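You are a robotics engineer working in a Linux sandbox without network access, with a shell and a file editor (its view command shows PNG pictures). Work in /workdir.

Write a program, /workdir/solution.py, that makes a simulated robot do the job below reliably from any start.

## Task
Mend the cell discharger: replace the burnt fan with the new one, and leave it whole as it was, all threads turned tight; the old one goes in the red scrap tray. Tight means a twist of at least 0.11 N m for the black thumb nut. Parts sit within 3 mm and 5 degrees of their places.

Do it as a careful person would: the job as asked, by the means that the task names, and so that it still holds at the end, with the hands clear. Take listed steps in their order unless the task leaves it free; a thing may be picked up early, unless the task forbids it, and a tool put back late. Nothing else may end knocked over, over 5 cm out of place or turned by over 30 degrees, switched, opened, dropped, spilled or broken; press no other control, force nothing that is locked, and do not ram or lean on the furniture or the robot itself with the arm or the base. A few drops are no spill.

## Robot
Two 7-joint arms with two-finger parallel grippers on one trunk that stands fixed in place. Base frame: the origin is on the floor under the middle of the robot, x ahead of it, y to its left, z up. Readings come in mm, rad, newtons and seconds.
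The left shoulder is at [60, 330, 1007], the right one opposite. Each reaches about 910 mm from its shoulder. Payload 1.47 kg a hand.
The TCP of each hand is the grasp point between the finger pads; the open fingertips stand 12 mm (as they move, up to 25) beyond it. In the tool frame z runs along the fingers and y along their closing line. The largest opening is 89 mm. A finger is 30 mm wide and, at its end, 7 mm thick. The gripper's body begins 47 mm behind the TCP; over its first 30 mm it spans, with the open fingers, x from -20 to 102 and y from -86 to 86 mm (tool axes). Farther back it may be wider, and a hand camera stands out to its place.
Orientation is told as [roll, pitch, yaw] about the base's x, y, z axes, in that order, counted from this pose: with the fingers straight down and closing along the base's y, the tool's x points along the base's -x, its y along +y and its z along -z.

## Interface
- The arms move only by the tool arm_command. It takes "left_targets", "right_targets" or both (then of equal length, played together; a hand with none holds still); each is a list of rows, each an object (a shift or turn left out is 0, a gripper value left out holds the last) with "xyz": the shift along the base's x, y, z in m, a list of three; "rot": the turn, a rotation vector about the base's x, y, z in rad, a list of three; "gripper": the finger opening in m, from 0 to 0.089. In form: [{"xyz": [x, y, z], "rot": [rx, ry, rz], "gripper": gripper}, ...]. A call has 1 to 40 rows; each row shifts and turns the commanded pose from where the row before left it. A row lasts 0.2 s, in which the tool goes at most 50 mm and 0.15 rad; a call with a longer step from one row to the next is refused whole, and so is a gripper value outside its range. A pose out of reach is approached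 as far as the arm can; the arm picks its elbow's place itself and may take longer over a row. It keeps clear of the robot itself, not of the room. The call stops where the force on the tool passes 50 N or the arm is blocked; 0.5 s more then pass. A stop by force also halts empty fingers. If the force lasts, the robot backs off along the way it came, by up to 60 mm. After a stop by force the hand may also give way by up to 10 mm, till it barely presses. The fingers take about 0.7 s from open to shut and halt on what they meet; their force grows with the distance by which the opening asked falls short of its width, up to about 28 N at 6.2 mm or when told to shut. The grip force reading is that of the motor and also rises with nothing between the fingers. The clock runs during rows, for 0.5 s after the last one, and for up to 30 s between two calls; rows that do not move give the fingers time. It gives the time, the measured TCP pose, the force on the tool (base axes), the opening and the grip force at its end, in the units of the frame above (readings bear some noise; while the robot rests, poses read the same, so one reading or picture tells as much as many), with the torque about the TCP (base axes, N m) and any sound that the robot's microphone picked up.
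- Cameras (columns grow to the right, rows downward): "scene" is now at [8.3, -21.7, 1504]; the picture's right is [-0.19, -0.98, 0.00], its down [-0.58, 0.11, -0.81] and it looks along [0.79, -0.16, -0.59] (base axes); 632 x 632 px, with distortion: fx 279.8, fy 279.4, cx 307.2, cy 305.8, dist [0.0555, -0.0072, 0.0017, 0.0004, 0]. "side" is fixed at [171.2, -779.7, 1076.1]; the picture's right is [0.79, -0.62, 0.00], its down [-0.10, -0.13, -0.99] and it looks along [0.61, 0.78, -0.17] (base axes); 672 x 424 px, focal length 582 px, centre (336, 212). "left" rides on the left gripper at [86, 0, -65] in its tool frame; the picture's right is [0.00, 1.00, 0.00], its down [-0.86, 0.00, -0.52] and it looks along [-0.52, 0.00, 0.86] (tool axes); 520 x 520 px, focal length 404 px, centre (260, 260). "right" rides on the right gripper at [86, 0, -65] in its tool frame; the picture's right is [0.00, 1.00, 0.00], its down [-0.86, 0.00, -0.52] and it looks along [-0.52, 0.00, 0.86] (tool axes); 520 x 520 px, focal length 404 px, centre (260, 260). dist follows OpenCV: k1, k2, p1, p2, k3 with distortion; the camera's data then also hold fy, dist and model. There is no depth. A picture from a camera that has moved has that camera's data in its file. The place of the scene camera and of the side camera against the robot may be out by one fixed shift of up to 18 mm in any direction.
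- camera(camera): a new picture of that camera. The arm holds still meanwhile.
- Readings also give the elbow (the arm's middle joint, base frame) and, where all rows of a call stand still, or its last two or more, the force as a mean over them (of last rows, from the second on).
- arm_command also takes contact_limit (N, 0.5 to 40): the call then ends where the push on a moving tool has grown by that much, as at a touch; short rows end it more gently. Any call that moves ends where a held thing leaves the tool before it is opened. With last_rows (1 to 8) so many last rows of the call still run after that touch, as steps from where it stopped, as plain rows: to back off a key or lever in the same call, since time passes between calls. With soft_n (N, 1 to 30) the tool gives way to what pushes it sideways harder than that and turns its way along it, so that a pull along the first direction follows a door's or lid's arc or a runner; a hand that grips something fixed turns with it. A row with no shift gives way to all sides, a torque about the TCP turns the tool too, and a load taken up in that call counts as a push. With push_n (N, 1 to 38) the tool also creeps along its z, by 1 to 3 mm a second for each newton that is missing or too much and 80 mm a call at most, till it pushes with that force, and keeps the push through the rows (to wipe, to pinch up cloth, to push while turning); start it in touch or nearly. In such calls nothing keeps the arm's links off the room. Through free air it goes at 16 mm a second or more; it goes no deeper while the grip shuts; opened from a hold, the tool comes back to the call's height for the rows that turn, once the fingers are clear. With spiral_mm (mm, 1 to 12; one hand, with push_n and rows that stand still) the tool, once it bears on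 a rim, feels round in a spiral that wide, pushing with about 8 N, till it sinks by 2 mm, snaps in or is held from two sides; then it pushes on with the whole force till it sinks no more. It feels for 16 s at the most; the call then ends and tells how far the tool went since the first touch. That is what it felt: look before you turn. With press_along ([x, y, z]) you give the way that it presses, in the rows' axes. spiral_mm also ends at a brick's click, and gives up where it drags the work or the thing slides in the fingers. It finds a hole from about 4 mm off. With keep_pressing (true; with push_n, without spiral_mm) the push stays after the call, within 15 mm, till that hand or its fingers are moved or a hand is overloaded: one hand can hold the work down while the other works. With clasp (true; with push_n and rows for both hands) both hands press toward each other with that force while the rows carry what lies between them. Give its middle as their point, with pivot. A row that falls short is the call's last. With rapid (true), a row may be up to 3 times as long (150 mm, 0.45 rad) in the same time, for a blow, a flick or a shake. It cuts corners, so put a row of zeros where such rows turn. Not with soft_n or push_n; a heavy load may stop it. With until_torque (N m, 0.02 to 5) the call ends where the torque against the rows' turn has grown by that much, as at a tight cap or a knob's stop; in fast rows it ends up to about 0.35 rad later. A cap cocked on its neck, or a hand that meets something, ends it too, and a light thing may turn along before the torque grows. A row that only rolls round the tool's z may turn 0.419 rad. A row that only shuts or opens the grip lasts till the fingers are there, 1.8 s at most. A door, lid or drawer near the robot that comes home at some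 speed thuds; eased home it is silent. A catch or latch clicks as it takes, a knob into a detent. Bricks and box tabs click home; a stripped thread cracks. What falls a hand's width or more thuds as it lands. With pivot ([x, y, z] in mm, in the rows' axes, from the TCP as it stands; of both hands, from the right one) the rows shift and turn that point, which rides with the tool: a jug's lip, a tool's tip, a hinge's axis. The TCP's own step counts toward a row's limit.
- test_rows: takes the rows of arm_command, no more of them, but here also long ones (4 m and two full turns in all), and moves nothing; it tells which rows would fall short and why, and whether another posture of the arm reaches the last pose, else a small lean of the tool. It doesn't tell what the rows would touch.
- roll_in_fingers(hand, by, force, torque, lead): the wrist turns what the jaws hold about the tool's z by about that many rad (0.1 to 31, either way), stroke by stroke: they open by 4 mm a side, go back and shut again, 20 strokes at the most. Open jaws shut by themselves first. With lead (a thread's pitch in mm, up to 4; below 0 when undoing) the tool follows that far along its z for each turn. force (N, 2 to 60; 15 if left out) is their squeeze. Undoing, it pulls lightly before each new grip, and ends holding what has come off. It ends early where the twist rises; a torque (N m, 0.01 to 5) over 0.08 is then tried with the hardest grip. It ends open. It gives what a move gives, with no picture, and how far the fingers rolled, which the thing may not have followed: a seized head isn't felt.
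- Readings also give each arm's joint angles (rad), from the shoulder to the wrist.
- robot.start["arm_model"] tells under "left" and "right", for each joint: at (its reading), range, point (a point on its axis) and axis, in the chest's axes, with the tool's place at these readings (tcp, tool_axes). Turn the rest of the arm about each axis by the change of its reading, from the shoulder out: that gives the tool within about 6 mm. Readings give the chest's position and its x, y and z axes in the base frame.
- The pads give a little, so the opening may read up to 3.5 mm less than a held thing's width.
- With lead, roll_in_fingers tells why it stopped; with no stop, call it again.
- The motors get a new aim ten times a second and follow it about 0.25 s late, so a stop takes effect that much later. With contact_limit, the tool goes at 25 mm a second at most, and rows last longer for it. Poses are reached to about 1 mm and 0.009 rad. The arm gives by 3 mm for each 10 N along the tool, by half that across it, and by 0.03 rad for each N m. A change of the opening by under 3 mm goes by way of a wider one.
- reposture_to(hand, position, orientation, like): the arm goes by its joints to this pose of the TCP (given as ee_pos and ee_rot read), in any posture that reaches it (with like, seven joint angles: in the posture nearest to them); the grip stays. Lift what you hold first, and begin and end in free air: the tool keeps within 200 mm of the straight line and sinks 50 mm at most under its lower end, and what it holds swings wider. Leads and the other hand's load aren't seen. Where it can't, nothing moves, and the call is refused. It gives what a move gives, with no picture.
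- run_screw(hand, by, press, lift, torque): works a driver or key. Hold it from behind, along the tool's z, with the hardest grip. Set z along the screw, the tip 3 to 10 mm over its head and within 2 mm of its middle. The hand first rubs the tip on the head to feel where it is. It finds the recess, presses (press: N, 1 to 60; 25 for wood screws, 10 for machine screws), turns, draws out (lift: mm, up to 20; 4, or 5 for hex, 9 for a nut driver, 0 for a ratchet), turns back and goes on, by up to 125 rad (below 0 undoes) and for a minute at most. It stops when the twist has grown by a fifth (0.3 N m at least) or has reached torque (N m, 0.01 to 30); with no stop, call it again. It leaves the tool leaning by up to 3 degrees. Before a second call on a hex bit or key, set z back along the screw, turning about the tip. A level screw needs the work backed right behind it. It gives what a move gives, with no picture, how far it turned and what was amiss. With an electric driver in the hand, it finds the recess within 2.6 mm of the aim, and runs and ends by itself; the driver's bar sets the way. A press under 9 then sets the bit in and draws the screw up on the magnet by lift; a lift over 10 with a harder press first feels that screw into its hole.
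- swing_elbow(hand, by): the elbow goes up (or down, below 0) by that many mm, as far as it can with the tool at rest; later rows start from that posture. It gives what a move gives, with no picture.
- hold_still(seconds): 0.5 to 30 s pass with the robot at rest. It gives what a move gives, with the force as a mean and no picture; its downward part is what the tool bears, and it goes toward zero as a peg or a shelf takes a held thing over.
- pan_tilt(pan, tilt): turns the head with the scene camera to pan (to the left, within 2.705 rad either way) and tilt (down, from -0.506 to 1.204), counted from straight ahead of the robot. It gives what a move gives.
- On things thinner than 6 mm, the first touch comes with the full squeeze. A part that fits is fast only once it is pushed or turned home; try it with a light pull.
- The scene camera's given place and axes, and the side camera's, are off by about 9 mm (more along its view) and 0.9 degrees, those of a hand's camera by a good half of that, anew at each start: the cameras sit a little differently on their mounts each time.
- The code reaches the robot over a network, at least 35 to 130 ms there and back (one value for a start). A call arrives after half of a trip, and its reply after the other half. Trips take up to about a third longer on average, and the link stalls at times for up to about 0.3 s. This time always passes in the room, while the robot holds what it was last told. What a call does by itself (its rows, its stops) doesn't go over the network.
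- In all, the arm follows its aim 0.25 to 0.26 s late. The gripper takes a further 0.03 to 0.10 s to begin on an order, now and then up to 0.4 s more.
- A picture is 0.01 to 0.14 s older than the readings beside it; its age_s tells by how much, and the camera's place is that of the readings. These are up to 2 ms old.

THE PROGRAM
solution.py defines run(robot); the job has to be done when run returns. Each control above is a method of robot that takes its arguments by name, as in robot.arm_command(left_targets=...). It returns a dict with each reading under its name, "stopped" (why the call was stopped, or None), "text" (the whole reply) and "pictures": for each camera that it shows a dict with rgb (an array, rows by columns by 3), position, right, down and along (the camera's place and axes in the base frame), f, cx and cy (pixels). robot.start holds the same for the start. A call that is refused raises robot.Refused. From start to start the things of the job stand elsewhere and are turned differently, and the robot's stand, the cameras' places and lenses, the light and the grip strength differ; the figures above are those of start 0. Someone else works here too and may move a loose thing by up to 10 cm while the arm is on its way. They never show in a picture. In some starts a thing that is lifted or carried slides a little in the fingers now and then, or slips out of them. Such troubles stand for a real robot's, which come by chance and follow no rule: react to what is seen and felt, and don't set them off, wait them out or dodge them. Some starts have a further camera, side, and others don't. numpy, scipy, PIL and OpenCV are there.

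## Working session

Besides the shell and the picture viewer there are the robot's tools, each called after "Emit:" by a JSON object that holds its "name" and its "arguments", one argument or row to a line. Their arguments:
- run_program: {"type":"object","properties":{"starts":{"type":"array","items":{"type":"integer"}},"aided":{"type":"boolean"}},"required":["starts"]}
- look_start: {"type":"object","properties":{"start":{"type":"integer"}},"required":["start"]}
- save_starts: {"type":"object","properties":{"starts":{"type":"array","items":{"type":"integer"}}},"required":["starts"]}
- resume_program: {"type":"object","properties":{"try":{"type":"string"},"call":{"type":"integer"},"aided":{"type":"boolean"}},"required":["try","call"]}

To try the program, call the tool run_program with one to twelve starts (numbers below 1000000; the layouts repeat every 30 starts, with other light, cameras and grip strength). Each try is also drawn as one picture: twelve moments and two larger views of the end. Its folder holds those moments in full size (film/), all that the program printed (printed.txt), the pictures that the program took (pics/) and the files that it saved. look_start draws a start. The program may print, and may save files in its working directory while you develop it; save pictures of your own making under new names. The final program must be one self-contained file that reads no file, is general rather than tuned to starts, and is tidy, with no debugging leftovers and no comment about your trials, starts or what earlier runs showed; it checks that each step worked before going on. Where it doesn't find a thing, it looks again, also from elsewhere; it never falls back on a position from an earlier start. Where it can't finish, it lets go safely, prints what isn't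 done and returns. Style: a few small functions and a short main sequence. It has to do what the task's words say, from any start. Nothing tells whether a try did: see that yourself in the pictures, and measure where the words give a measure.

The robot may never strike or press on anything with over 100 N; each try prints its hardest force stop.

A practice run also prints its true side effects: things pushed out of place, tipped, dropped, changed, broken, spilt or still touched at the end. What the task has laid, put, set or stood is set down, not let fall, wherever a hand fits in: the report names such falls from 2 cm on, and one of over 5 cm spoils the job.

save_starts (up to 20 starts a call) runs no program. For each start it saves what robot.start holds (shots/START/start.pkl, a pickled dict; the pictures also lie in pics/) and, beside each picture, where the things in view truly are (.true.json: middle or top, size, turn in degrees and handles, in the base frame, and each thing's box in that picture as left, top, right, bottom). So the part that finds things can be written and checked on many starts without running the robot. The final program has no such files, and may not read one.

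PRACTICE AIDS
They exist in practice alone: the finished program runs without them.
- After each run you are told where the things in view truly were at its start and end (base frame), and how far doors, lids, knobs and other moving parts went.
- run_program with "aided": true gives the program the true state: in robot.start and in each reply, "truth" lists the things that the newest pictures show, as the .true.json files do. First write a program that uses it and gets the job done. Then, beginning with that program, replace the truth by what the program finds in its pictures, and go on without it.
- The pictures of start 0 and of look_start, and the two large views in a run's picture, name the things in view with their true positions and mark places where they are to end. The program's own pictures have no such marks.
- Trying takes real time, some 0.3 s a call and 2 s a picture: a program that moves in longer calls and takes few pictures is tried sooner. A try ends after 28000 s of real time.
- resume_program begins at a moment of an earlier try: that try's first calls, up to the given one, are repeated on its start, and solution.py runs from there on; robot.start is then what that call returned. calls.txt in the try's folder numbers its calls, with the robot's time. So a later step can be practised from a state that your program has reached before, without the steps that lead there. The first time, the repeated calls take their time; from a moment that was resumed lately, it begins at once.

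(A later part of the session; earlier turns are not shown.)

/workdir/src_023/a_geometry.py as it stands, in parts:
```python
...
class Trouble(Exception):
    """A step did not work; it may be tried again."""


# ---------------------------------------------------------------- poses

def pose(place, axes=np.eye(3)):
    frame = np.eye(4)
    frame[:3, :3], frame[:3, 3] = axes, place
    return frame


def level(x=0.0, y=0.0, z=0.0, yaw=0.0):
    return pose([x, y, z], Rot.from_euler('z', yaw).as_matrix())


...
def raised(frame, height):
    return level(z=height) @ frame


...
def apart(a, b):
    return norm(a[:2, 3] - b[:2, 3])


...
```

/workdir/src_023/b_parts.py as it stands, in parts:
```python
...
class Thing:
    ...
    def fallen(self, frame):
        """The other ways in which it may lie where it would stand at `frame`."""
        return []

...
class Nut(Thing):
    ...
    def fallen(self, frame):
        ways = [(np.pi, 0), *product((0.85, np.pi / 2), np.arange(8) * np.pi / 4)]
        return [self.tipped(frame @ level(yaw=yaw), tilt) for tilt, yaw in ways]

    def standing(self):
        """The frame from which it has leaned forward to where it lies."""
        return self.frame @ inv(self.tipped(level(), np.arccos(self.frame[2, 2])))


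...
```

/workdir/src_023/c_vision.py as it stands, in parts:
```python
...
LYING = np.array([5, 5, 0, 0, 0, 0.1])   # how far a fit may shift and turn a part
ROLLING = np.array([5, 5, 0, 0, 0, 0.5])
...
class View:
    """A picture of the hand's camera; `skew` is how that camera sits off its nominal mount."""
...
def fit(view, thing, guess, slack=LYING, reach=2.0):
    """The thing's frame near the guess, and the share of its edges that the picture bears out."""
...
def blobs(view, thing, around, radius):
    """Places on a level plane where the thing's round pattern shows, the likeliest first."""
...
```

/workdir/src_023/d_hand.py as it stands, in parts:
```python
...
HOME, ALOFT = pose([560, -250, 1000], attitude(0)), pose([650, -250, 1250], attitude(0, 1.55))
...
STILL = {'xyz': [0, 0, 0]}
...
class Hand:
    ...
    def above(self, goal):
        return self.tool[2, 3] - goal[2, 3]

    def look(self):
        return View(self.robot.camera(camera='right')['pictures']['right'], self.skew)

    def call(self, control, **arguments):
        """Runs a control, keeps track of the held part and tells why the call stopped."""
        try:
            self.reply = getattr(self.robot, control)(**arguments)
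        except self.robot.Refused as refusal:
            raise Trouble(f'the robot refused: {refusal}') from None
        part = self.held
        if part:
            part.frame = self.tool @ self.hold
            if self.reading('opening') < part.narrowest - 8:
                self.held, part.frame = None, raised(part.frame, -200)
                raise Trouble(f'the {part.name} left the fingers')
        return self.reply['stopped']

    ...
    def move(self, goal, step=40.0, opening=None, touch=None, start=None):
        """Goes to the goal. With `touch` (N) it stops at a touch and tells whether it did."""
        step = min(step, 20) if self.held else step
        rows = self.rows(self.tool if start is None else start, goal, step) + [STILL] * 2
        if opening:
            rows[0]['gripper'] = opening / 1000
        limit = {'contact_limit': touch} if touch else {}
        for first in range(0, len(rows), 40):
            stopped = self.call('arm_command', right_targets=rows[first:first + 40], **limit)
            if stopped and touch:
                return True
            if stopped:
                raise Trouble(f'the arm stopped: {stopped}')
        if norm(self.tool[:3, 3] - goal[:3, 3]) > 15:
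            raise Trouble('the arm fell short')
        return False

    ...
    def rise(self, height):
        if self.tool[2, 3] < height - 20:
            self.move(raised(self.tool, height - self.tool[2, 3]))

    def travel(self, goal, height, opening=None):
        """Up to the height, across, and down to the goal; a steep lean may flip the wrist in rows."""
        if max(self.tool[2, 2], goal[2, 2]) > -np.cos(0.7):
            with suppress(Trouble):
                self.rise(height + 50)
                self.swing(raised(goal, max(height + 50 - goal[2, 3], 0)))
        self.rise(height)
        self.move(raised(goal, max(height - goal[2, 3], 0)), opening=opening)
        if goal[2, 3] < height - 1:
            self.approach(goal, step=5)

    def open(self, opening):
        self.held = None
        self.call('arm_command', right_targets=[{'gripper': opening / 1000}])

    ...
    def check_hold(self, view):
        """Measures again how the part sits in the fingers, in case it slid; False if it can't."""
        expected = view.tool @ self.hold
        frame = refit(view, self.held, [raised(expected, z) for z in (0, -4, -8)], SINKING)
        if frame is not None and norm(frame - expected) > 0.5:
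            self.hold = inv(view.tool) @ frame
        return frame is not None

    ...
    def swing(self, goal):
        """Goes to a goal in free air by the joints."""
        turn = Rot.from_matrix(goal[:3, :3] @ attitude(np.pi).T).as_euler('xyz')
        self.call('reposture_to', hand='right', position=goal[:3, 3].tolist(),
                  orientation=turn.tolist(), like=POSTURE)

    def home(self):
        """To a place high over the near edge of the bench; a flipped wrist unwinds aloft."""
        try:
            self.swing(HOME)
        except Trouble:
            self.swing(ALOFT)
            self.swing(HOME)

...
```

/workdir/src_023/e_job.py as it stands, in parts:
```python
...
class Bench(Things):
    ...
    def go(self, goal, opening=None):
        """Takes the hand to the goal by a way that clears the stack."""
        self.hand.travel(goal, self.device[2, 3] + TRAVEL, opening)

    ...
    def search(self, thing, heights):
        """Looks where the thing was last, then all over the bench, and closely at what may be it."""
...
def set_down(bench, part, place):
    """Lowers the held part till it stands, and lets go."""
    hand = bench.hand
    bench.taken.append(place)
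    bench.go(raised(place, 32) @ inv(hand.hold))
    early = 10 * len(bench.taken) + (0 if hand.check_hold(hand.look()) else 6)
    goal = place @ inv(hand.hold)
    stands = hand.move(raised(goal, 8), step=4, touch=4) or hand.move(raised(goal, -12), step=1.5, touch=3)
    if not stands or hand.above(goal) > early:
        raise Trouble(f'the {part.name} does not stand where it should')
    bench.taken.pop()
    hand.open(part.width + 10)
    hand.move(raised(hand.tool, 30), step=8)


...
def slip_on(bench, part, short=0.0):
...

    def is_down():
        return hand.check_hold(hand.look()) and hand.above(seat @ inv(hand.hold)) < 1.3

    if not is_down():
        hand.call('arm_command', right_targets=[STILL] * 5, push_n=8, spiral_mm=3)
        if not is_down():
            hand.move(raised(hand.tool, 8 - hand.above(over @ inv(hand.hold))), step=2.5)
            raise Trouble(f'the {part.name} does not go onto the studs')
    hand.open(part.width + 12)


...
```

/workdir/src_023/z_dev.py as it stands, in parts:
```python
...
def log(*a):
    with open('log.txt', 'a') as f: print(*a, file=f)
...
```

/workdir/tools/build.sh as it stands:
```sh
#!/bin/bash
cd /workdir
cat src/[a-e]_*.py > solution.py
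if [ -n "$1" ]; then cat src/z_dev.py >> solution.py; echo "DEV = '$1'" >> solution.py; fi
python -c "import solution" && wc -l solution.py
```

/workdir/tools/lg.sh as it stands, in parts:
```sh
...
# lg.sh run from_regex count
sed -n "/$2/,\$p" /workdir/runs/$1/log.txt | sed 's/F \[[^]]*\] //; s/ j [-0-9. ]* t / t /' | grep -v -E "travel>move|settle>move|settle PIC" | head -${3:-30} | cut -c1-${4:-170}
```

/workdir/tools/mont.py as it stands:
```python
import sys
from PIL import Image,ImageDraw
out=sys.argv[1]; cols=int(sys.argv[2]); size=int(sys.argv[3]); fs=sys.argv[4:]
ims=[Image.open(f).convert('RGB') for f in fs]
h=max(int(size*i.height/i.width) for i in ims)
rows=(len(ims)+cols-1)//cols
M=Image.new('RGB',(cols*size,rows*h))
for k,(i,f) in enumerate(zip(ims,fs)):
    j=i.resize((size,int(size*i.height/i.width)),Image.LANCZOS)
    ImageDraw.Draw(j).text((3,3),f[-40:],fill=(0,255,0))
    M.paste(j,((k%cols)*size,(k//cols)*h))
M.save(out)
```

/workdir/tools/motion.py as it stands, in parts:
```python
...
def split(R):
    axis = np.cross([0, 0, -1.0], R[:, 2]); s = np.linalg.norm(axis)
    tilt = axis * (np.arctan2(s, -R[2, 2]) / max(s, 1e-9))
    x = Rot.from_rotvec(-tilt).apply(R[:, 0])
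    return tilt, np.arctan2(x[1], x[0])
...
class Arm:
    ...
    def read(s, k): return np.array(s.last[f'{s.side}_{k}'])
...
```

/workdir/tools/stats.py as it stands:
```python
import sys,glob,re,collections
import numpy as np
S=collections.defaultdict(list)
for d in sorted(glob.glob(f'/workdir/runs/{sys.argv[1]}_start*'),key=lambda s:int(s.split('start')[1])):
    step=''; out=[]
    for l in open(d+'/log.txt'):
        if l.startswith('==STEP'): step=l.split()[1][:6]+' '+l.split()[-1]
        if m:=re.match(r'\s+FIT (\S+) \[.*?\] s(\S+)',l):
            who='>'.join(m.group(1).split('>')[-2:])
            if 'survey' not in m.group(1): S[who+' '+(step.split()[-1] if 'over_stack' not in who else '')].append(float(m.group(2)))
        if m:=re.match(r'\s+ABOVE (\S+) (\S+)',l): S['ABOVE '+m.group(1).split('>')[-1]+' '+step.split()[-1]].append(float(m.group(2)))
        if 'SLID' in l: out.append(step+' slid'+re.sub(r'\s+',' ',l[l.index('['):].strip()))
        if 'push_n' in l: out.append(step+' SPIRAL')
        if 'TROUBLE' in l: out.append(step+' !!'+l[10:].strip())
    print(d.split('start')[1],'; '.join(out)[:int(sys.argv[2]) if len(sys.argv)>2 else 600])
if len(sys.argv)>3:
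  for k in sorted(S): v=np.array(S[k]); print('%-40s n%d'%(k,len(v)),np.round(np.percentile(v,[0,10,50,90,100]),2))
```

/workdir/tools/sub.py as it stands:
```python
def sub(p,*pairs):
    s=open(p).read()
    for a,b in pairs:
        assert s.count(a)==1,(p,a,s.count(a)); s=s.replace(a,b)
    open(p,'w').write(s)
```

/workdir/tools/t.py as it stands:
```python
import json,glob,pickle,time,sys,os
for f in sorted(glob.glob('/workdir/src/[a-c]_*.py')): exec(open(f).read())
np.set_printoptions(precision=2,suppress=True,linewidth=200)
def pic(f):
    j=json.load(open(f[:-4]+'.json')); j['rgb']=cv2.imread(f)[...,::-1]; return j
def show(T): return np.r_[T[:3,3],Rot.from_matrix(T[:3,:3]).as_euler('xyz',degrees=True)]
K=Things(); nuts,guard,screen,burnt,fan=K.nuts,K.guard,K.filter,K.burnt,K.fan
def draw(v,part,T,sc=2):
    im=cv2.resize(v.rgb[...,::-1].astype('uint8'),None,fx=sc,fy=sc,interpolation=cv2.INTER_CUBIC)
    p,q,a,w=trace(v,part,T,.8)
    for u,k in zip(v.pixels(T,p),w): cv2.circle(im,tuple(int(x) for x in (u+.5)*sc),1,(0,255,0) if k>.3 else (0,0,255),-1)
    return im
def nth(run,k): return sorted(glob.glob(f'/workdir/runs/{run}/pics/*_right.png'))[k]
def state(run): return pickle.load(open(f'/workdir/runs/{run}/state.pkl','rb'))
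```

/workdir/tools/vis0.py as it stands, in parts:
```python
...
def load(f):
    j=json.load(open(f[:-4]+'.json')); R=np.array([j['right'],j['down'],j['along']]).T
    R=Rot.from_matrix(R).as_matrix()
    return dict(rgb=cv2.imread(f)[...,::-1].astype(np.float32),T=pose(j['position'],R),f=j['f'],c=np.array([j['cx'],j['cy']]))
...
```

View /workdir/v/a.png

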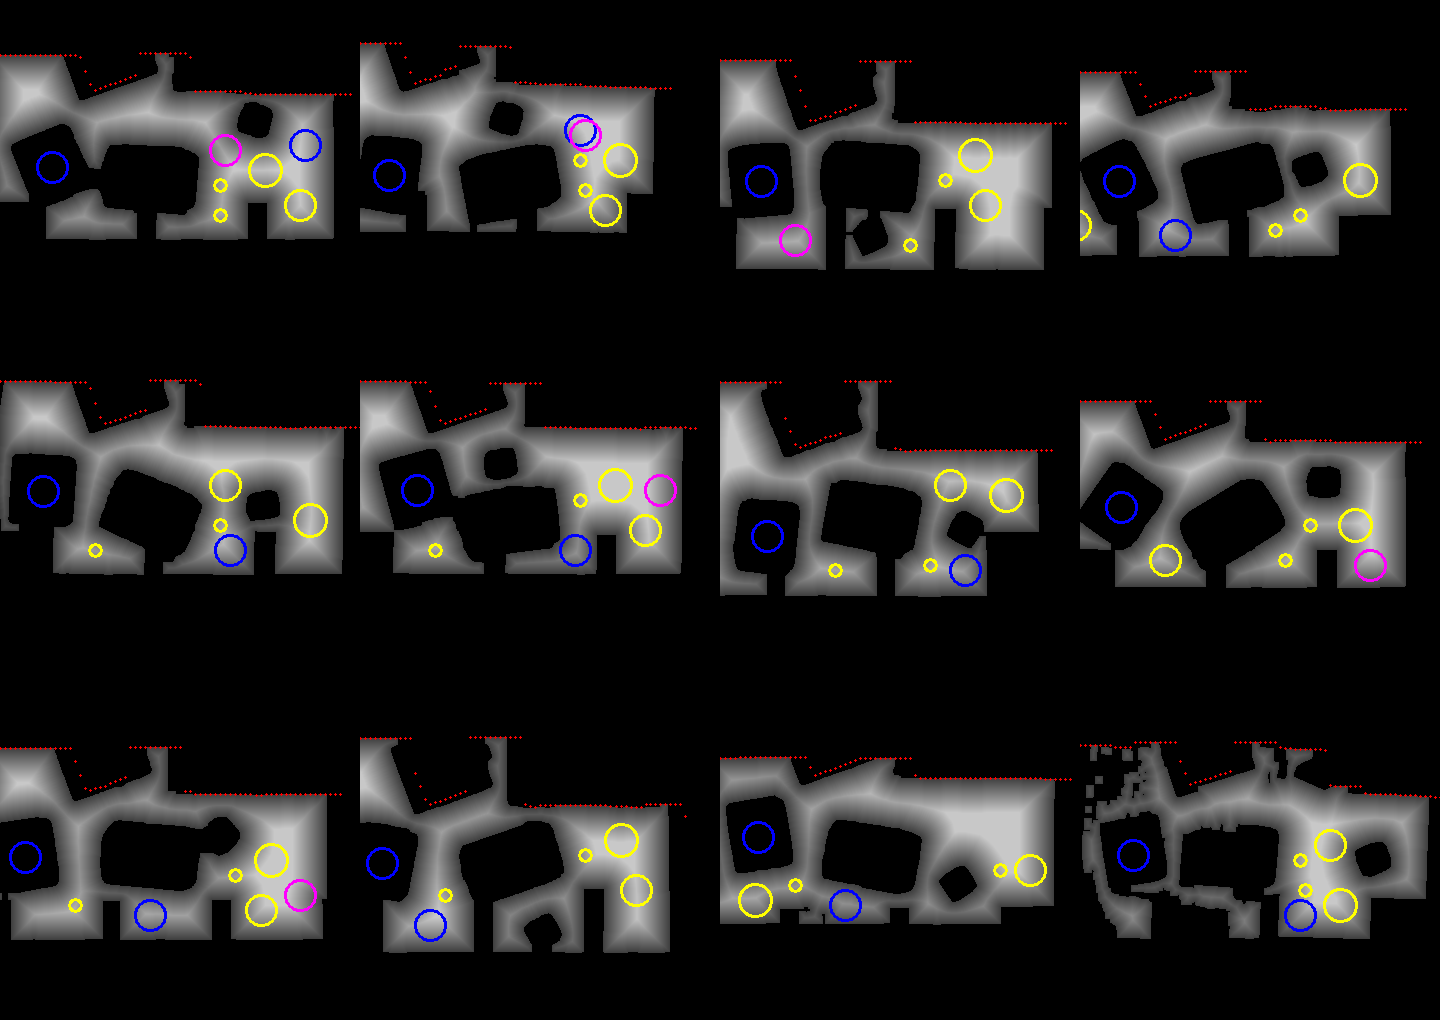

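```bash
cd /workdir; cat > tools/pics.sh <<'E'
#!/bin/bash
# pics.sh run cols size k1 k2 ...
r=$1; c=$2; s=$3; shift 3; F=($(ls /workdir/runs/$r/pics/*_right.png)); A=""
for k in "$@"; do A="$A ${F[$k]}"; done
python /workdir/tools/mont.py /workdir/v/a.png $c $s $A
E
chmod +x tools/pics.sh; tools/pics.sh 023_start103 3 480 123 128 129 130 134 135
```

```text
(no output)
```

View /workdir/v/a.png

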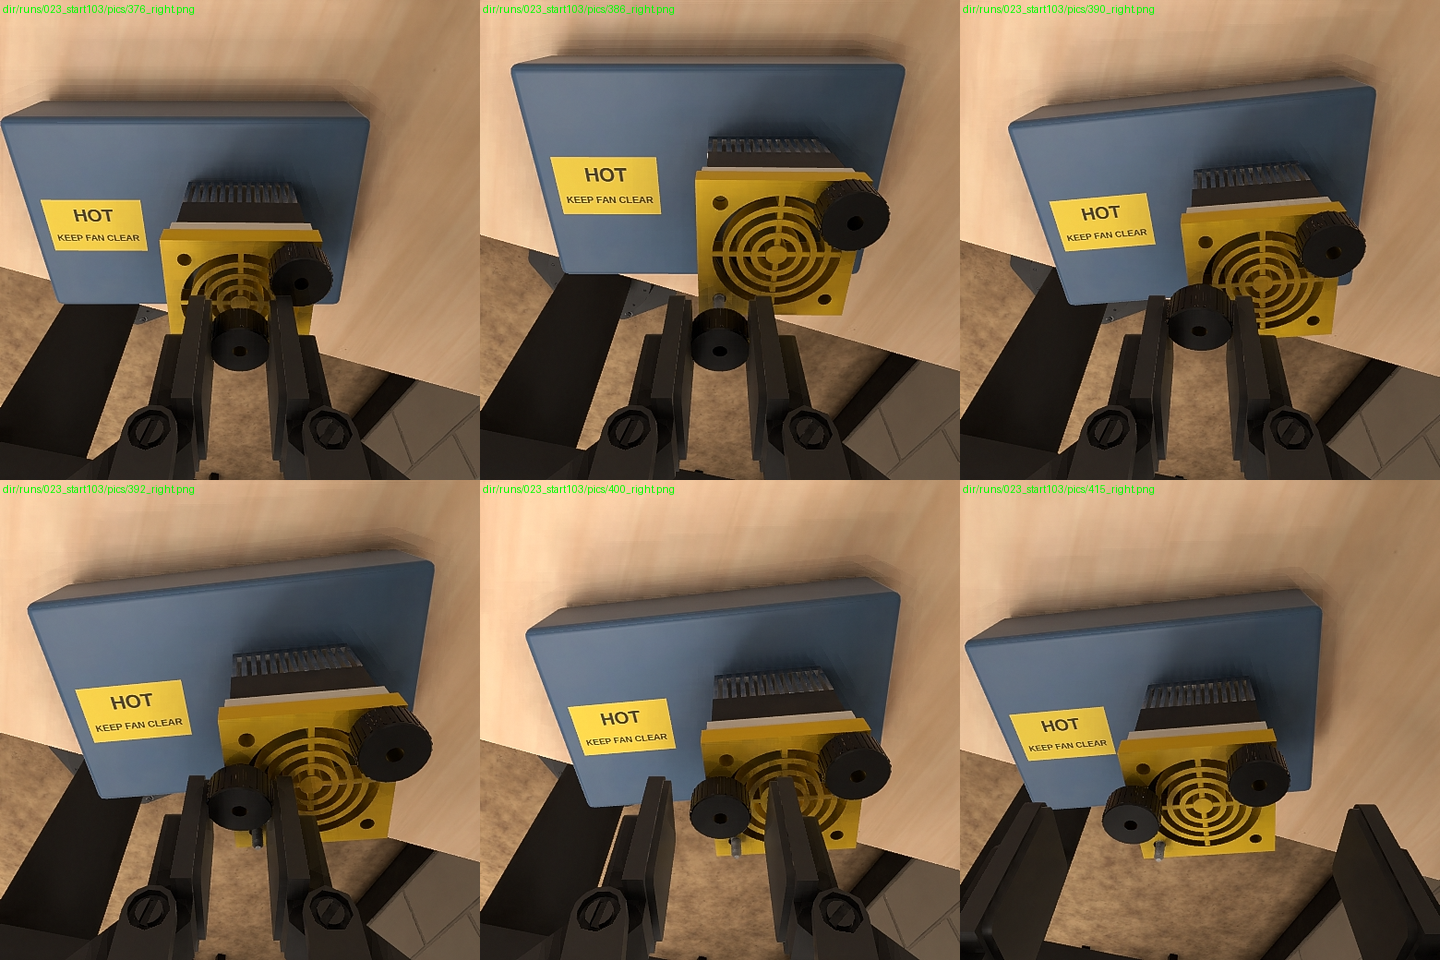

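```bash
cd /workdir; grep -h -B1 -A1 "left the fingers" runs/023_start109/log.txt runs/023_start116/log.txt | sed 's/ j [-0-9. ]* t / t /' | cut -c1-220; grep -h -A8 "left the fingers" runs/023_start109/log.txt runs/023_start116/log.txt | grep "FIT" | cut -c1-150
```

```text
#203 put_on>take>pick_up>move [681.4, -461.4, 774.8] [0.005, 0.002, -3.072] F [0.5, -0.3, 0.3] o 49.7 t 703.1
!!TROUBLE the new fan left the fingers
#204 go>travel>rise>move [681.1, -461.5, 881.8] [0.011, 0.014, -3.072] F [0.2, -0.6, 1.6] o 0.0 t 705.3 stopped in row 8 (right hand): the held thing left the tool; the commanded pose is now the measured one
--
#220 go>travel>rise>move [681.3, -463.2, 902.2] [0.002, 0.002, -3.07] F [0.1, 0.1, 0.5] o 49.8 t 733.0
!!TROUBLE the new fan left the fingers
#221 look_from>go>travel>move [660.9, -254.1, 900.8] [0.0, 0.002, -3.067] F [-0.4, 2.7, 0.5] o 0.1 t 736.1 heard: thud stopped in row 12 (right hand): the held thing left the tool; the commanded pose is now the measured 
--
#295 put_on>take>pick_up>move [590.7, -413.3, 773.2] [-0.002, 0.003, -3.07] F [-0.4, 0.5, -0.5] o 52.8 t 862.2
!!TROUBLE the dust filter left the fingers
#296 go>travel>rise>move [590.2, -413.7, 880.0] [-0.004, 0.007, -3.07] F [0.6, 0.0, 2.3] o 0.0 t 864.3 stopped in row 8 (right hand): the held thing left the tool; the commanded pose is now the measured one
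--
   FIT put_on>take>pick_up [ 648.97 -280.14  748.      0.      0.     21.19] s0.93 []
!!TROUBLE the fan guard left the fingers
#236 put_on>take>pick_up>move [648.4, -280.1, 773.0] [0.002, -0.004, -2.772] F [0.0, 0.0, 0.5] o 0.0 t 716.6 stopped in row 6 (right hand): the held thing left the tool; the commanded pose is now the measured one
--
#256 set_down>go>travel>move [648.7, -280.1, 900.1] [0.003, 0.007, -1.203] F [0.8, 0.5, -0.8] o 55.9 t 747.6
!!TROUBLE the fan guard left the fingers
#257 go>travel>approach>move contact_limit=10 [649.1, -280.8, 824.8] [0.002, 0.008, -1.203] F [-0.3, -0.5, 0.1] o 0.0 t 751.7 stopped in row 17 (right hand): the held thing left the tool; the commanded pose is now the me
   FIT take>pick_up>find>search [ 680.24 -461.93  760.09    0.      0.      4.03] s1.00 [0.13, 0.12, 0.04]
   FIT take>pick_up>find>search [ 680.24 -461.93  760.09    0.      0.      4.03] s1.00 [0.13, 0.12, 0.04]
   FIT take>pick_up>find>search [ 680.24 -461.93  760.09    0.      0.      4.03] s1.00 [0.13, 0.12, 0.04]
   FIT take>pick_up>find>search [ 668.22 -336.02  760.09    0.      0.      4.09] s1.00 [0.18, 0.07, 0.06]
   FIT take>pick_up>find>search [ 668.22 -336.02  760.09    0.      0.      4.09] s1.00 [0.18, 0.07, 0.06]
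   FIT take>pick_up>find>search [ 668.22 -336.02  760.09    0.      0.      4.09] s1.00 [0.18, 0.07, 0.06]
   FIT take>pick_up>find>search [ 589.82 -413.07  748.09    0.      0.      3.96] s1.00 [0.13, 0.06, 0.04]
   FIT take>pick_up>find>search [ 589.82 -413.07  748.09    0.      0.      3.96] s1.00 [0.13, 0.06, 0.04]
   FIT take>pick_up>find>search [ 651.09 -282.75  748.      0.      0.     21.1 ] s0.97 []
   FIT take>pick_up>find>search [ 651.09 -282.75  748.      0.      0.     21.1 ] s0.97 []
   FIT take>pick_up>find>search [ 649.96 -280.44  748.      0.      0.     21.04] s0.98 []
   FIT take>pick_up>find>search [ 649.96 -280.44  748.      0.      0.     21.04] s0.98 []
```

```bash
cd /workdir; python tools/stats.py 023 1 1 | tail -42; grep -c . runs/023_start*/log.txt | head -3; grep -h "fingers rolled" runs/023_start10[26]/log.txt | sed 's/ j [-0-9. ]* t / t /; s/\[[^]]*\] //; s/\[[^]]*\] //' | cut -c1-220
```

```text
112 p
113 t
115 t
116 t
ABOVE is_down fan                        n18 [-0.4  -0.1   0.15 41.63 42.6 ]
ABOVE is_down filter                     n17 [-0.5  -0.34  0.1  14.28 16.6 ]
ABOVE is_down guard                      n16 [-0.2  -0.15  0.15 10.4  13.9 ]
ABOVE is_down nut                        n30 [-4.5  -0.61  0.2   2.62  7.9 ]
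ABOVE set_down fan                       n17 [-0.2  -0.14  1.1   1.38  6.9 ]
ABOVE set_down filter                    n13 [-0.1   0.1   0.2   0.38  0.5 ]
ABOVE set_down guard                     n12 [-0.2  -0.1   0.05  0.29  0.3 ]
ABOVE set_down nut                       n24 [-0.5  -0.1   0.4   0.97  1.1 ]
check_hold>refit fan                     n47 [0.5  0.55 0.65 0.74 0.77]
check_hold>refit filter                  n42 [0.89 0.93 0.98 1.   1.  ]
check_hold>refit guard                   n40 [0.83 0.88 0.92 0.95 0.97]
check_hold>refit nut                     n74 [0.54 0.59 0.74 0.85 0.93]
find>search fan                          n63 [0.87 0.88 1.   1.   1.  ]
find>search filter                       n48 [0.81 0.99 1.   1.   1.  ]
find>search guard                        n42 [0.96 0.96 0.97 0.98 1.  ]
find>search nut                          n75 [0.68 0.71 0.82 0.9  1.  ]
find>seated fan                          n12 [0.73 0.77 0.81 0.83 0.84]
find>seated filter                       n12 [0.91 0.93 0.94 0.95 0.95]
find>seated guard                        n12 [0.94 0.96 0.97 0.98 0.98]
find>seated nut                          n25 [0.16 0.64 0.74 0.9  0.99]
hover>refit fan                          n21 [0.  0.9 1.  1.  1. ]
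hover>refit filter                       n16 [0.  0.5 1.  1.  1. ]
hover>refit guard                        n14 [0.97 0.98 1.   1.   1.  ]
hover>refit nut                          n22 [0.   0.52 0.94 0.96 1.  ]
over_stack>search                        n6 [1. 1. 1. 1. 1.]
put_on>seated fan                        n12 [0.76 0.91 0.92 0.94 0.95]
put_on>seated filter                     n12 [0.88 0.92 0.94 0.95 0.95]
put_on>seated guard                      n12 [0.94 0.95 0.98 0.98 0.98]
scrap>search fan                         n108 [0.79 0.81 0.98 1.   1.  ]
screw_on>seated nut                      n20 [0.18 0.59 0.74 0.91 0.94]
seated>over_stack                        n118 [0.59 1.   1.   1.   1.  ]
slip_on>over_stack                       n56 [1. 1. 1. 1. 1.]
take>pick_up fan                         n31 [0.44 0.5  0.65 0.74 0.76]
take>pick_up filter                      n14 [0.96 0.98 1.   1.   1.  ]
take>pick_up guard                       n14 [0.89 0.92 0.94 0.97 0.98]
take>pick_up nut                         n21 [0.42 0.66 0.76 0.84 0.85]
take_off>pick_up filter                  n12 [0.91 0.91 0.93 0.95 0.95]
take_off>pick_up guard                   n12 [0.87 0.88 0.91 0.91 0.92]
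runs/023_start102/log.txt:554
runs/023_start103/log.txt:608
runs/023_start105/log.txt:454
#36 take_off>pick_up>unscrew>roll by=-31 F [-0.7, 0.0, 0.1] o 30.5 t 133.7 fingers rolled: -16.057
#37 take_off>pick_up>unscrew>roll by=-31 F [0.3, -0.6, -0.3] o 30.5 t 205.7 fingers rolled: -15.708
#38 take_off>pick_up>unscrew>roll by=-31 F [0.0, -0.3, -0.4] o 19.9 t 235.3 fingers rolled: -6.283 stopped: it has come off its thread and is still held
#69 take_off>pick_up>unscrew>roll by=-31 F [0.3, 0.1, -0.3] o 30.7 t 341.1 fingers rolled: -16.232
#70 take_off>pick_up>unscrew>roll by=-31 F [0.2, -0.1, 0.6] o 30.7 t 412.4 fingers rolled: -15.708
#71 take_off>pick_up>unscrew>roll by=-31 F [0.0, 0.0, 0.6] o 19.8 t 442.1 fingers rolled: -6.109 stopped: it has come off its thread and is still held
#353 screw_on>tighten>roll by=31 torque=0.15 F [0.0, 1.5, 0.2] o 30.5 t 934.3 fingers rolled: 18.151
#354 screw_on>tighten>roll by=31 torque=0.15 F [-0.7, -0.2, -0.4] o 30.5 t 993.5 fingers rolled: 15.708
#355 screw_on>tighten>roll by=31 torque=0.15 F [0.4, 0.0, -0.9] o 30.5 t 1027.7 fingers rolled: 4.294 stopped: the twist at the wrist rose to the torque asked for
#356 screw_on>tighten>roll by=0.8 torque=0.2 F [0.2, 0.0, 0.4] o 29.0 t 1038.7 fingers rolled: 0.017 stopped: the twist at the wrist rose to the torque asked for
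#396 screw_on>tighten>roll by=31 torque=0.15 F [0.3, 0.1, 0.2] o 30.7 t 1152.3 fingers rolled: 18.151
#397 screw_on>tighten>roll by=31 torque=0.15 F [-0.1, 0.3, 0.4] o 30.7 t 1221.6 fingers rolled: 18.675
#398 screw_on>tighten>roll by=31 torque=0.15 F [0.6, -0.6, 0.4] o 30.7 t 1246.1 fingers rolled: 1.71 stopped: the twist at the wrist rose to the torque asked for
#399 screw_on>tighten>roll by=0.8 torque=0.2 F [-0.5, 0.7, -0.2] o 28.8 t 1257.2 fingers rolled: 0.017 stopped: the twist at the wrist rose to the torque asked for
#36 take_off>pick_up>unscrew>roll by=-31 F [0.4, 0.7, 0.0] o 30.8 t 129.6 fingers rolled: -16.057
#37 take_off>pick_up>unscrew>roll by=-31 F [0.4, 0.1, -0.2] o 30.8 t 202.8 fingers rolled: -15.708
#38 take_off>pick_up>unscrew>roll by=-31 F [-0.9, -0.7, 0.4] o 20.0 t 232.2 fingers rolled: -6.109 stopped: it has come off its thread and is still held
#64 take_off>pick_up>unscrew>roll by=-31 F [-0.4, 0.5, 0.1] o 30.6 t 333.6 fingers rolled: -16.057
#65 take_off>pick_up>unscrew>roll by=-31 F [-0.5, -0.9, 0.9] o 30.6 t 405.0 fingers rolled: -15.708
#66 take_off>pick_up>unscrew>roll by=-31 F [0.8, -0.1, -0.2] o 20.1 t 434.7 fingers rolled: -6.283 stopped: it has come off its thread and is still held
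#295 screw_on>tighten>roll by=31 torque=0.15 F [0.1, 0.1, -0.7] o 30.9 t 847.5 fingers rolled: 18.326
#296 screw_on>tighten>roll by=31 torque=0.15 F [-0.9, 0.4, 0.4] o 30.9 t 906.7 fingers rolled: 15.708
#297 screw_on>tighten>roll by=31 torque=0.15 F [-0.1, -0.9, 0.3] o 30.9 t 941.2 fingers rolled: 3.892 stopped: the twist at the wrist rose to the torque asked for
#298 screw_on>tighten>roll by=0.8 torque=0.2 F [-0.1, 0.3, 0.1] o 28.7 t 952.4 fingers rolled: 0.175 stopped: the twist at the wrist rose to the torque asked for
#339 screw_on>tighten>roll by=31 torque=0.15 F [-0.1, 0.4, 0.9] o 30.3 t 1068.1 fingers rolled: 18.151
#340 screw_on>tighten>roll by=31 torque=0.15 F [0.4, -0.7, 0.9] o 29.6 t 1135.7 fingers rolled: 18.85
#341 screw_on>tighten>roll by=31 torque=0.15 F [-0.3, 0.6, 0.2] o 28.6 t 1159.1 fingers rolled: 0.89 stopped: the twist at the wrist rose to the torque asked for
#342 screw_on>tighten>roll by=0.8 torque=0.2 F [-0.1, 0.5, 0.8] o 28.6 t 1170.6 fingers rolled: 0.035 stopped: the twist at the wrist rose to the torque asked for
```

```bash
cd /workdir; cat tools/sub.py; cat > /tmp/ed7.py <<'E'
import sys; sys.path.insert(0,'/workdir/tools')
from sub import sub
sub('src/a_geometry.py',
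('''    """A step did not work; it may be tried again."""
''','''    """A step did not work; it may be tried again."""


class Unreachable(Trouble):
    """The arm cannot make a move."""
'''))
sub('src/b_parts.py',
("np.arccos(self.frame[2, 2])","np.arccos(self.frame[2, 2].clip(-1, 1))"))
sub('src/d_hand.py',
("raise Trouble(f'the robot refused","raise Unreachable(f'the robot refused"),
("raise Trouble('the arm fell short')","raise Unreachable('the arm fell short')"),
("            with suppress(Trouble):\n                self.rise(height + 50)","            with suppress(Unreachable):\n                self.rise(height + 50)"),
("        except Trouble:\n            self.swing(ALOFT)","        except Unreachable:\n            self.swing(ALOFT)"),
)
sub('src/e_job.py',
("        with suppress(Trouble):\n            self.go(HOME)","        with suppress(Unreachable):\n            self.go(HOME)"),
('''    def is_down():
        return hand.check_hold(hand.look()) and hand.above(seat @ inv(hand.hold)) < 1.3

    if not is_down():
        hand.call('arm_command', right_targets=[STILL] * 5, push_n=8, spiral_mm=3)
        if not is_down():
            hand.move(raised(hand.tool, 8 - hand.above(over @ inv(hand.hold))), step=2.5)
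            raise Trouble(f'the {part.name} does not go onto the studs')
    hand.open(part.width + 12)
''','''    for feel in (True, False):
        lined_up = hand.check_hold(hand.look()) and apart(hand.tool @ hand.hold, seat) < 4.5
        if lined_up and hand.above(seat @ inv(hand.hold)) < 1.3:
            return hand.open(part.width + 12)
        if lined_up and feel:
            hand.call('arm_command', right_targets=[STILL] * 5, push_n=8, spiral_mm=3)
    hand.move(raised(hand.tool, 8 - hand.above(over @ inv(hand.hold))), step=2.5)
    raise Trouble(f'the {part.name} does not go onto the studs')
'''),
("touch=3)\n\n    for feel","touch=3)\n    for feel"),
)
E
python /tmp/ed7.py; grep -n "is_down\|ABOVE" runs/023_start10[2-9]/log.txt | grep "refit" | awk '{print $4,$5,$6}' | head -0
python - <<'E'
import re,glob,numpy as np
# lateral offset of the part from its seat at accepted is_down
for d in sorted(glob.glob('/workdir/runs/023_start*')):
    dev=None; out=[]; step=''
    for l in open(d+'/log.txt'):
        if l.startswith('==STEP'): step=l.split()[-1]
        if l.startswith('   DEVICE'): dev=np.array(l[l.index('[')+1:l.index(']')].split(),float)
        if 'FIT' in l and 'is_down' in l:
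            p=np.array(l[l.index('[')+1:l.index(']')].split(),float); a=np.radians(dev[5]); q=np.array([[np.cos(a),np.sin(a)],[-np.sin(a),np.cos(a)]])@(p[:2]-dev[:2])
            if step=='nut': q=q-np.sign(q[0])*np.array([20,-20])
            out.append('%s%.1f'%(step[:2],np.hypot(*q)))
    print(d[-8:],*out)
E
```

```text
def sub(p,*pairs):
    s=open(p).read()
    for a,b in pairs:
        assert s.count(a)==1,(p,a,s.count(a)); s=s.replace(a,b)
    open(p,'w').write(s)
start102 fa0.9 fa0.7 fi0.8 fi1.5 gu0.9 gu0.7 nu1.1 nu0.0 nu0.5
start103 fa0.5 fa4.1 fi0.4 fi5.0 gu0.8 gu0.4 nu0.9 nu0.8 nu13.9 nu14.3 nu0.9 nu0.4
start105 fa0.3 fa0.3 fi0.4 fi3.1 gu0.6
start106 fa0.1 fi0.6 gu0.7 nu0.7 nu2.3 nu0.1
start107 fa0.4 fi0.2 gu0.6 nu0.3 nu0.5 nu0.1 nu4.1
start109 fa0.7 fi0.4 gu0.3 nu1.5 nu1.7 nu0.2 nu0.5
start111 fa0.2 fi0.8 gu0.4 gu1.9 nu0.3
start112 fa0.9 fa0.3 fi0.7 fi3.7 gu1.0 nu0.4 nu0.6
start113 fa0.5 fi0.4 fi2.0 gu0.6 nu0.1 nu0.4
start115 fa1.1 fa0.4 fi0.5 gu0.4
start116 fa0.4 fi0.4 gu0.7 nu0.3 nu0.8 nu0.9
_start98 fa0.3 fa1.5 fi0.6 gu0.9 gu0.3 nu0.2 nu0.2
```

```bash
cd /workdir; cat > /tmp/ed8.py <<'E'
import sys; sys.path.insert(0,'/workdir/tools')
from sub import sub
sub('src/e_job.py',
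("seat) < 4.5\n        if lined_up and hand.above(seat @ inv(hand.hold)) < 1.3:","seat) < 8\n        if lined_up and -2.5 < hand.above(seat @ inv(hand.hold)) < 1.3:"),
)
E
python /tmp/ed8.py; tools/build.sh full; grep -n "" runs/023_start111/log.txt | sed -n '/STEP screw_on/,$p' | grep -E "STEP|TROUBLE|find>search " | cut -c1-160; tools/pics.sh 023_start111 3 480 113 114 118
```

```text
1051 solution.py
369:==STEP screw_on thumb nut
372:   FIT take>pick_up>find>search [574.95 -45.46 753.78   0.     0.    16.54] s0.68 [0.65, 0.63, 0.57]
373:   FIT take>pick_up>find>search [574.95 -45.46 753.78   0.     0.    16.54] s0.68 [0.65, 0.63, 0.57]
374:   FIT take>pick_up>find>search [574.95 -45.46 753.78   0.     0.    16.54] s0.68 [0.65, 0.63, 0.57]
434:==STEP screw_on thumb nut
437:   FIT take>pick_up>find>search [ 609.21 -225.96  749.77  169.2    90.      0.  ] s0.71 [0.69, 0.65, 0.63]
438:   FIT take>pick_up>find>search [ 609.21 -225.96  749.77  169.2    90.      0.  ] s0.71 [0.69, 0.65, 0.63]
439:   FIT take>pick_up>find>search [ 609.21 -225.96  749.77  169.2    90.      0.  ] s0.71 [0.69, 0.65, 0.63]
455:!!TROUBLE the thumb nut left the fingers
```

View /workdir/v/a.png

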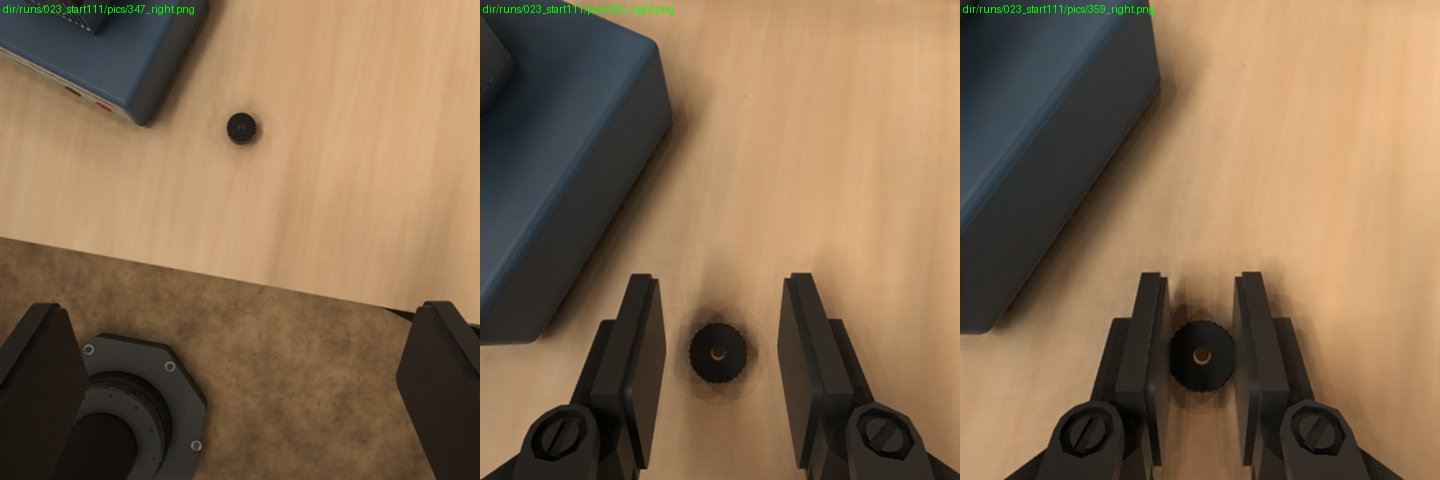

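```bash
cd /workdir; cat /tmp/n9.py; echo ----; cat tools/nuttest.py; ls runs | grep -E "^01[6-9]|^02[0-2]"; ls runs/022_start8/pics | head -8
```

```text
exec(open('tools/t.py').read())
import re
nut=nuts[0]; ims=[]
def tl(f): a=f[:3,2]; return '(t%d az%d)'%(np.degrees(np.arccos(a[2].clip(-1,1))),np.degrees(np.arctan2(a[1],a[0])))
for run in sys.argv[1:]:
    s=state(run); k=0; on=False
    for l in open(f'runs/{run}/log.txt'):
        on|='DROPPED' in l or 'screw_on' in l
        if m:=re.search(r'PIC(\d+)',l): k=int(m.group(1))
        if on and (m:=re.match(r'\s+FIT (\S+) \[(.*?)\] s(\S+)',l)):
            x=np.array(m.group(2).split(),float); f=pose(x[:3],Rot.from_euler('xyz',x[3:],degrees=True).as_matrix())
            if 'search' in l: k0,f0,s0=k,f,m.group(3)
            if 'close_in>refit' in l and float(m.group(3))>.1 and f0[2,3]<770:
                v=View(pic(nth(run,k0)),s['skew']); F=sorted(sightings(v,nut,level(*f0[:2,3],s['device'][2,3]-94),25),key=lambda q:-q[1])
                G=[F[0]]+[q for q in F if q[0][:3,2]@F[0][0][:3,2]<.85][:1]; nut.frame=F[0][0]; st=nut.standing()
                g=refit(View(pic(nth(run,k)),s['skew']),nut,[nut.frame],LYING,[st]+nut.fallen(st))
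                if not(upright(f0) and upright(F[0][0]) and g is not None and upright(g)): print(run[1:].replace('start',''),k,'log',tl(f0),'| far',*['%s%.2f'%(tl(a),b) for a,b in G],'| near',g is not None and tl(g))
----
exec(open('tools/t.py').read())
import re
nut=nuts[0]; R={}
for d in sorted(glob.glob('runs/015_start*')):
    run=d[5:]
    if not os.path.exists(d+'/state.pkl'): continue
    s=state(run); step=''; k=0
    for l in open(d+'/log.txt'):
        if 'STEP' in l: step=l
        if m:=re.search(r'PIC(\d+)',l): k=int(m.group(1))
        if 'nut' in step and (m:=re.match(r'\s+FIT (\S+) \[(.*?)\] s(\S+)',l)) and 'over_stack' not in l and float(m.group(3))>.55 and not (run.endswith('t5') and k>111):
            x=np.array(m.group(2).split(),float); f=level(*x[:3],np.radians(x[5])); v=View(pic(nth(run,k)),s['skew']); kind='>'.join(m.group(1).split('>')[-2:])
            g,sh=fit(v,nut,f); e=[sh,*(inv(v.tool)@g-inv(v.tool)@f)[:2,3],fit(v,nut,g,LOOSE,3)[1]-sh]
            if 'seen' in kind:
                F=[q for q in sightings(v,nut,f,130)]; near=[q for q in F if apart(q[0],f)<15]; b=max(near,key=lambda q:q[1]); e+=[b[0][2,2]>.99, max([q[1] for q in F if apart(q[0],f)>15 and q[1]<.75] or [0])]
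            R.setdefault(kind,[]).append(e)
for k,v in R.items(): v=np.array(v,float); print(k,len(v),'min',v.min(0),'med',np.median(v,0),'max',v.max(0))
016_start0
016_start3
017_start3
017_start8
018_start11
018_start8
019_start11
020_start11
021_start11
022_start11
022_start8
000_left.json
000_left.png
000_right.json
000_right.png
000_scene.json
000_scene.png
000_side.json
000_side.png
```

```bash
cd /workdir; cat > tools/nutset.py <<'E'
exec(open('tools/t.py').read())
import re
S=[]
for d in sorted(glob.glob('runs/01[5-9]_start*')+glob.glob('runs/02[0-9]_start*')):
    run=d[5:]
    if not os.path.exists(d+'/state.pkl'): continue
    s=state(run); k=0; step=''; tilt=0; last=None
    for l in open(d+'/log.txt'):
        if 'STEP' in l: step=l
        if m:=re.search(r'PIC(\d+)',l): k=int(m.group(1))
        if 'DROPPED' in l:
            t=eval(l[l.index('[('):]) if '[(' in l else []; tilt=t[0][1] if len(t)==1 else None; step='nut'; truth=t
        if 'left the fingers' in l and 'nut' in l: tilt=None
        if 'shut_on' in l and tilt!=0: tilt=None
        if ('nut' in step) and (m:=re.match(r'\s+FIT (\S+) \[(.*?)\] s(\S+)',l)) and ('search' in l or 'close_in>refit' in l or 'hover>refit' in l) and 'over_stack' not in l:
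            x=np.array(m.group(2).split(),float)
            if x[2]<765 and float(m.group(3))>.3 and k!=last:
                last=k; S.append(dict(run=run,k=k,kind='far' if 'search' in l else 'near',tilt=tilt,x=x,z=s['device'][2,3]-94,skew=s['skew']))
pickle.dump(S,open('/tmp/nutset.pkl','wb'))
import collections
print(collections.Counter((q['kind'],None if q['tilt'] is None else int(round(q['tilt'],-1))) for q in S))
E
python tools/nutset.py; grep -h DROPPED runs/022_start8/log.txt
```

```text
Counter({('far', None): 102, ('far', 0): 50, ('far', 90): 45, ('near', 0): 43, ('near', None): 34, ('far', 180): 24, ('near', 180): 17, ('near', 90): 8, ('far', 50): 2, ('near', 50): 2})
DROPPED 1.35 0 14 [([565.0, -249.0, 747.0], 0)]
DROPPED 0.3 0 50 [([720.0, -213.0, 747.0], 180)]
DROPPED 0.6 0.3 50 [([685.0, -317.0, 749.0], 90)]
DROPPED 0.9 -0.3 40 [([626.0, -223.0, 747.0], 0)]
DROPPED 0 0 100 [([681.0, -211.0, 747.0], 180)]
DROPPED 0.4 0 100 [([654.0, -181.0, 749.0], 90)]
```

```bash
cd /workdir; cat > /tmp/m1.py <<'E'
exec(open('tools/t.py').read())
S=pickle.load(open('/tmp/nutset.pkl','rb')); nut=nuts[0]
S=[q for q in S if q['tilt'] is not None]
seen={}
for q in S:
    v=View(pic(nth(q['run'],q['k'])),q['skew']); x=q['x']; at=level(x[0],x[1],q['z'])
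    if q['kind']=='far':
        b=[p for p in blobs(v,nut,at,25)][:1]
        if not b: q['F']=[]; continue
        g=level(*b[0]); F=[fit(v,nut,g,LYING,7)]+[fit(v,nut,f,ROLLING,2.5) for f in nut.fallen(g)]
    else:
        nut.frame=pose(x[:3],Rot.from_euler('xyz',x[3:],degrees=True).as_matrix()); st=nut.standing()
        F=[fit(v,nut,f,ROLLING,3) for f in [st]+nut.fallen(st)]
    q['F']=F
pickle.dump(S,open('/tmp/nutset2.pkl','wb'))
E
time python /tmp/m1.py
```

```text
real	3m4.519s
user	3m2.771s
sys	0m1.827s
```

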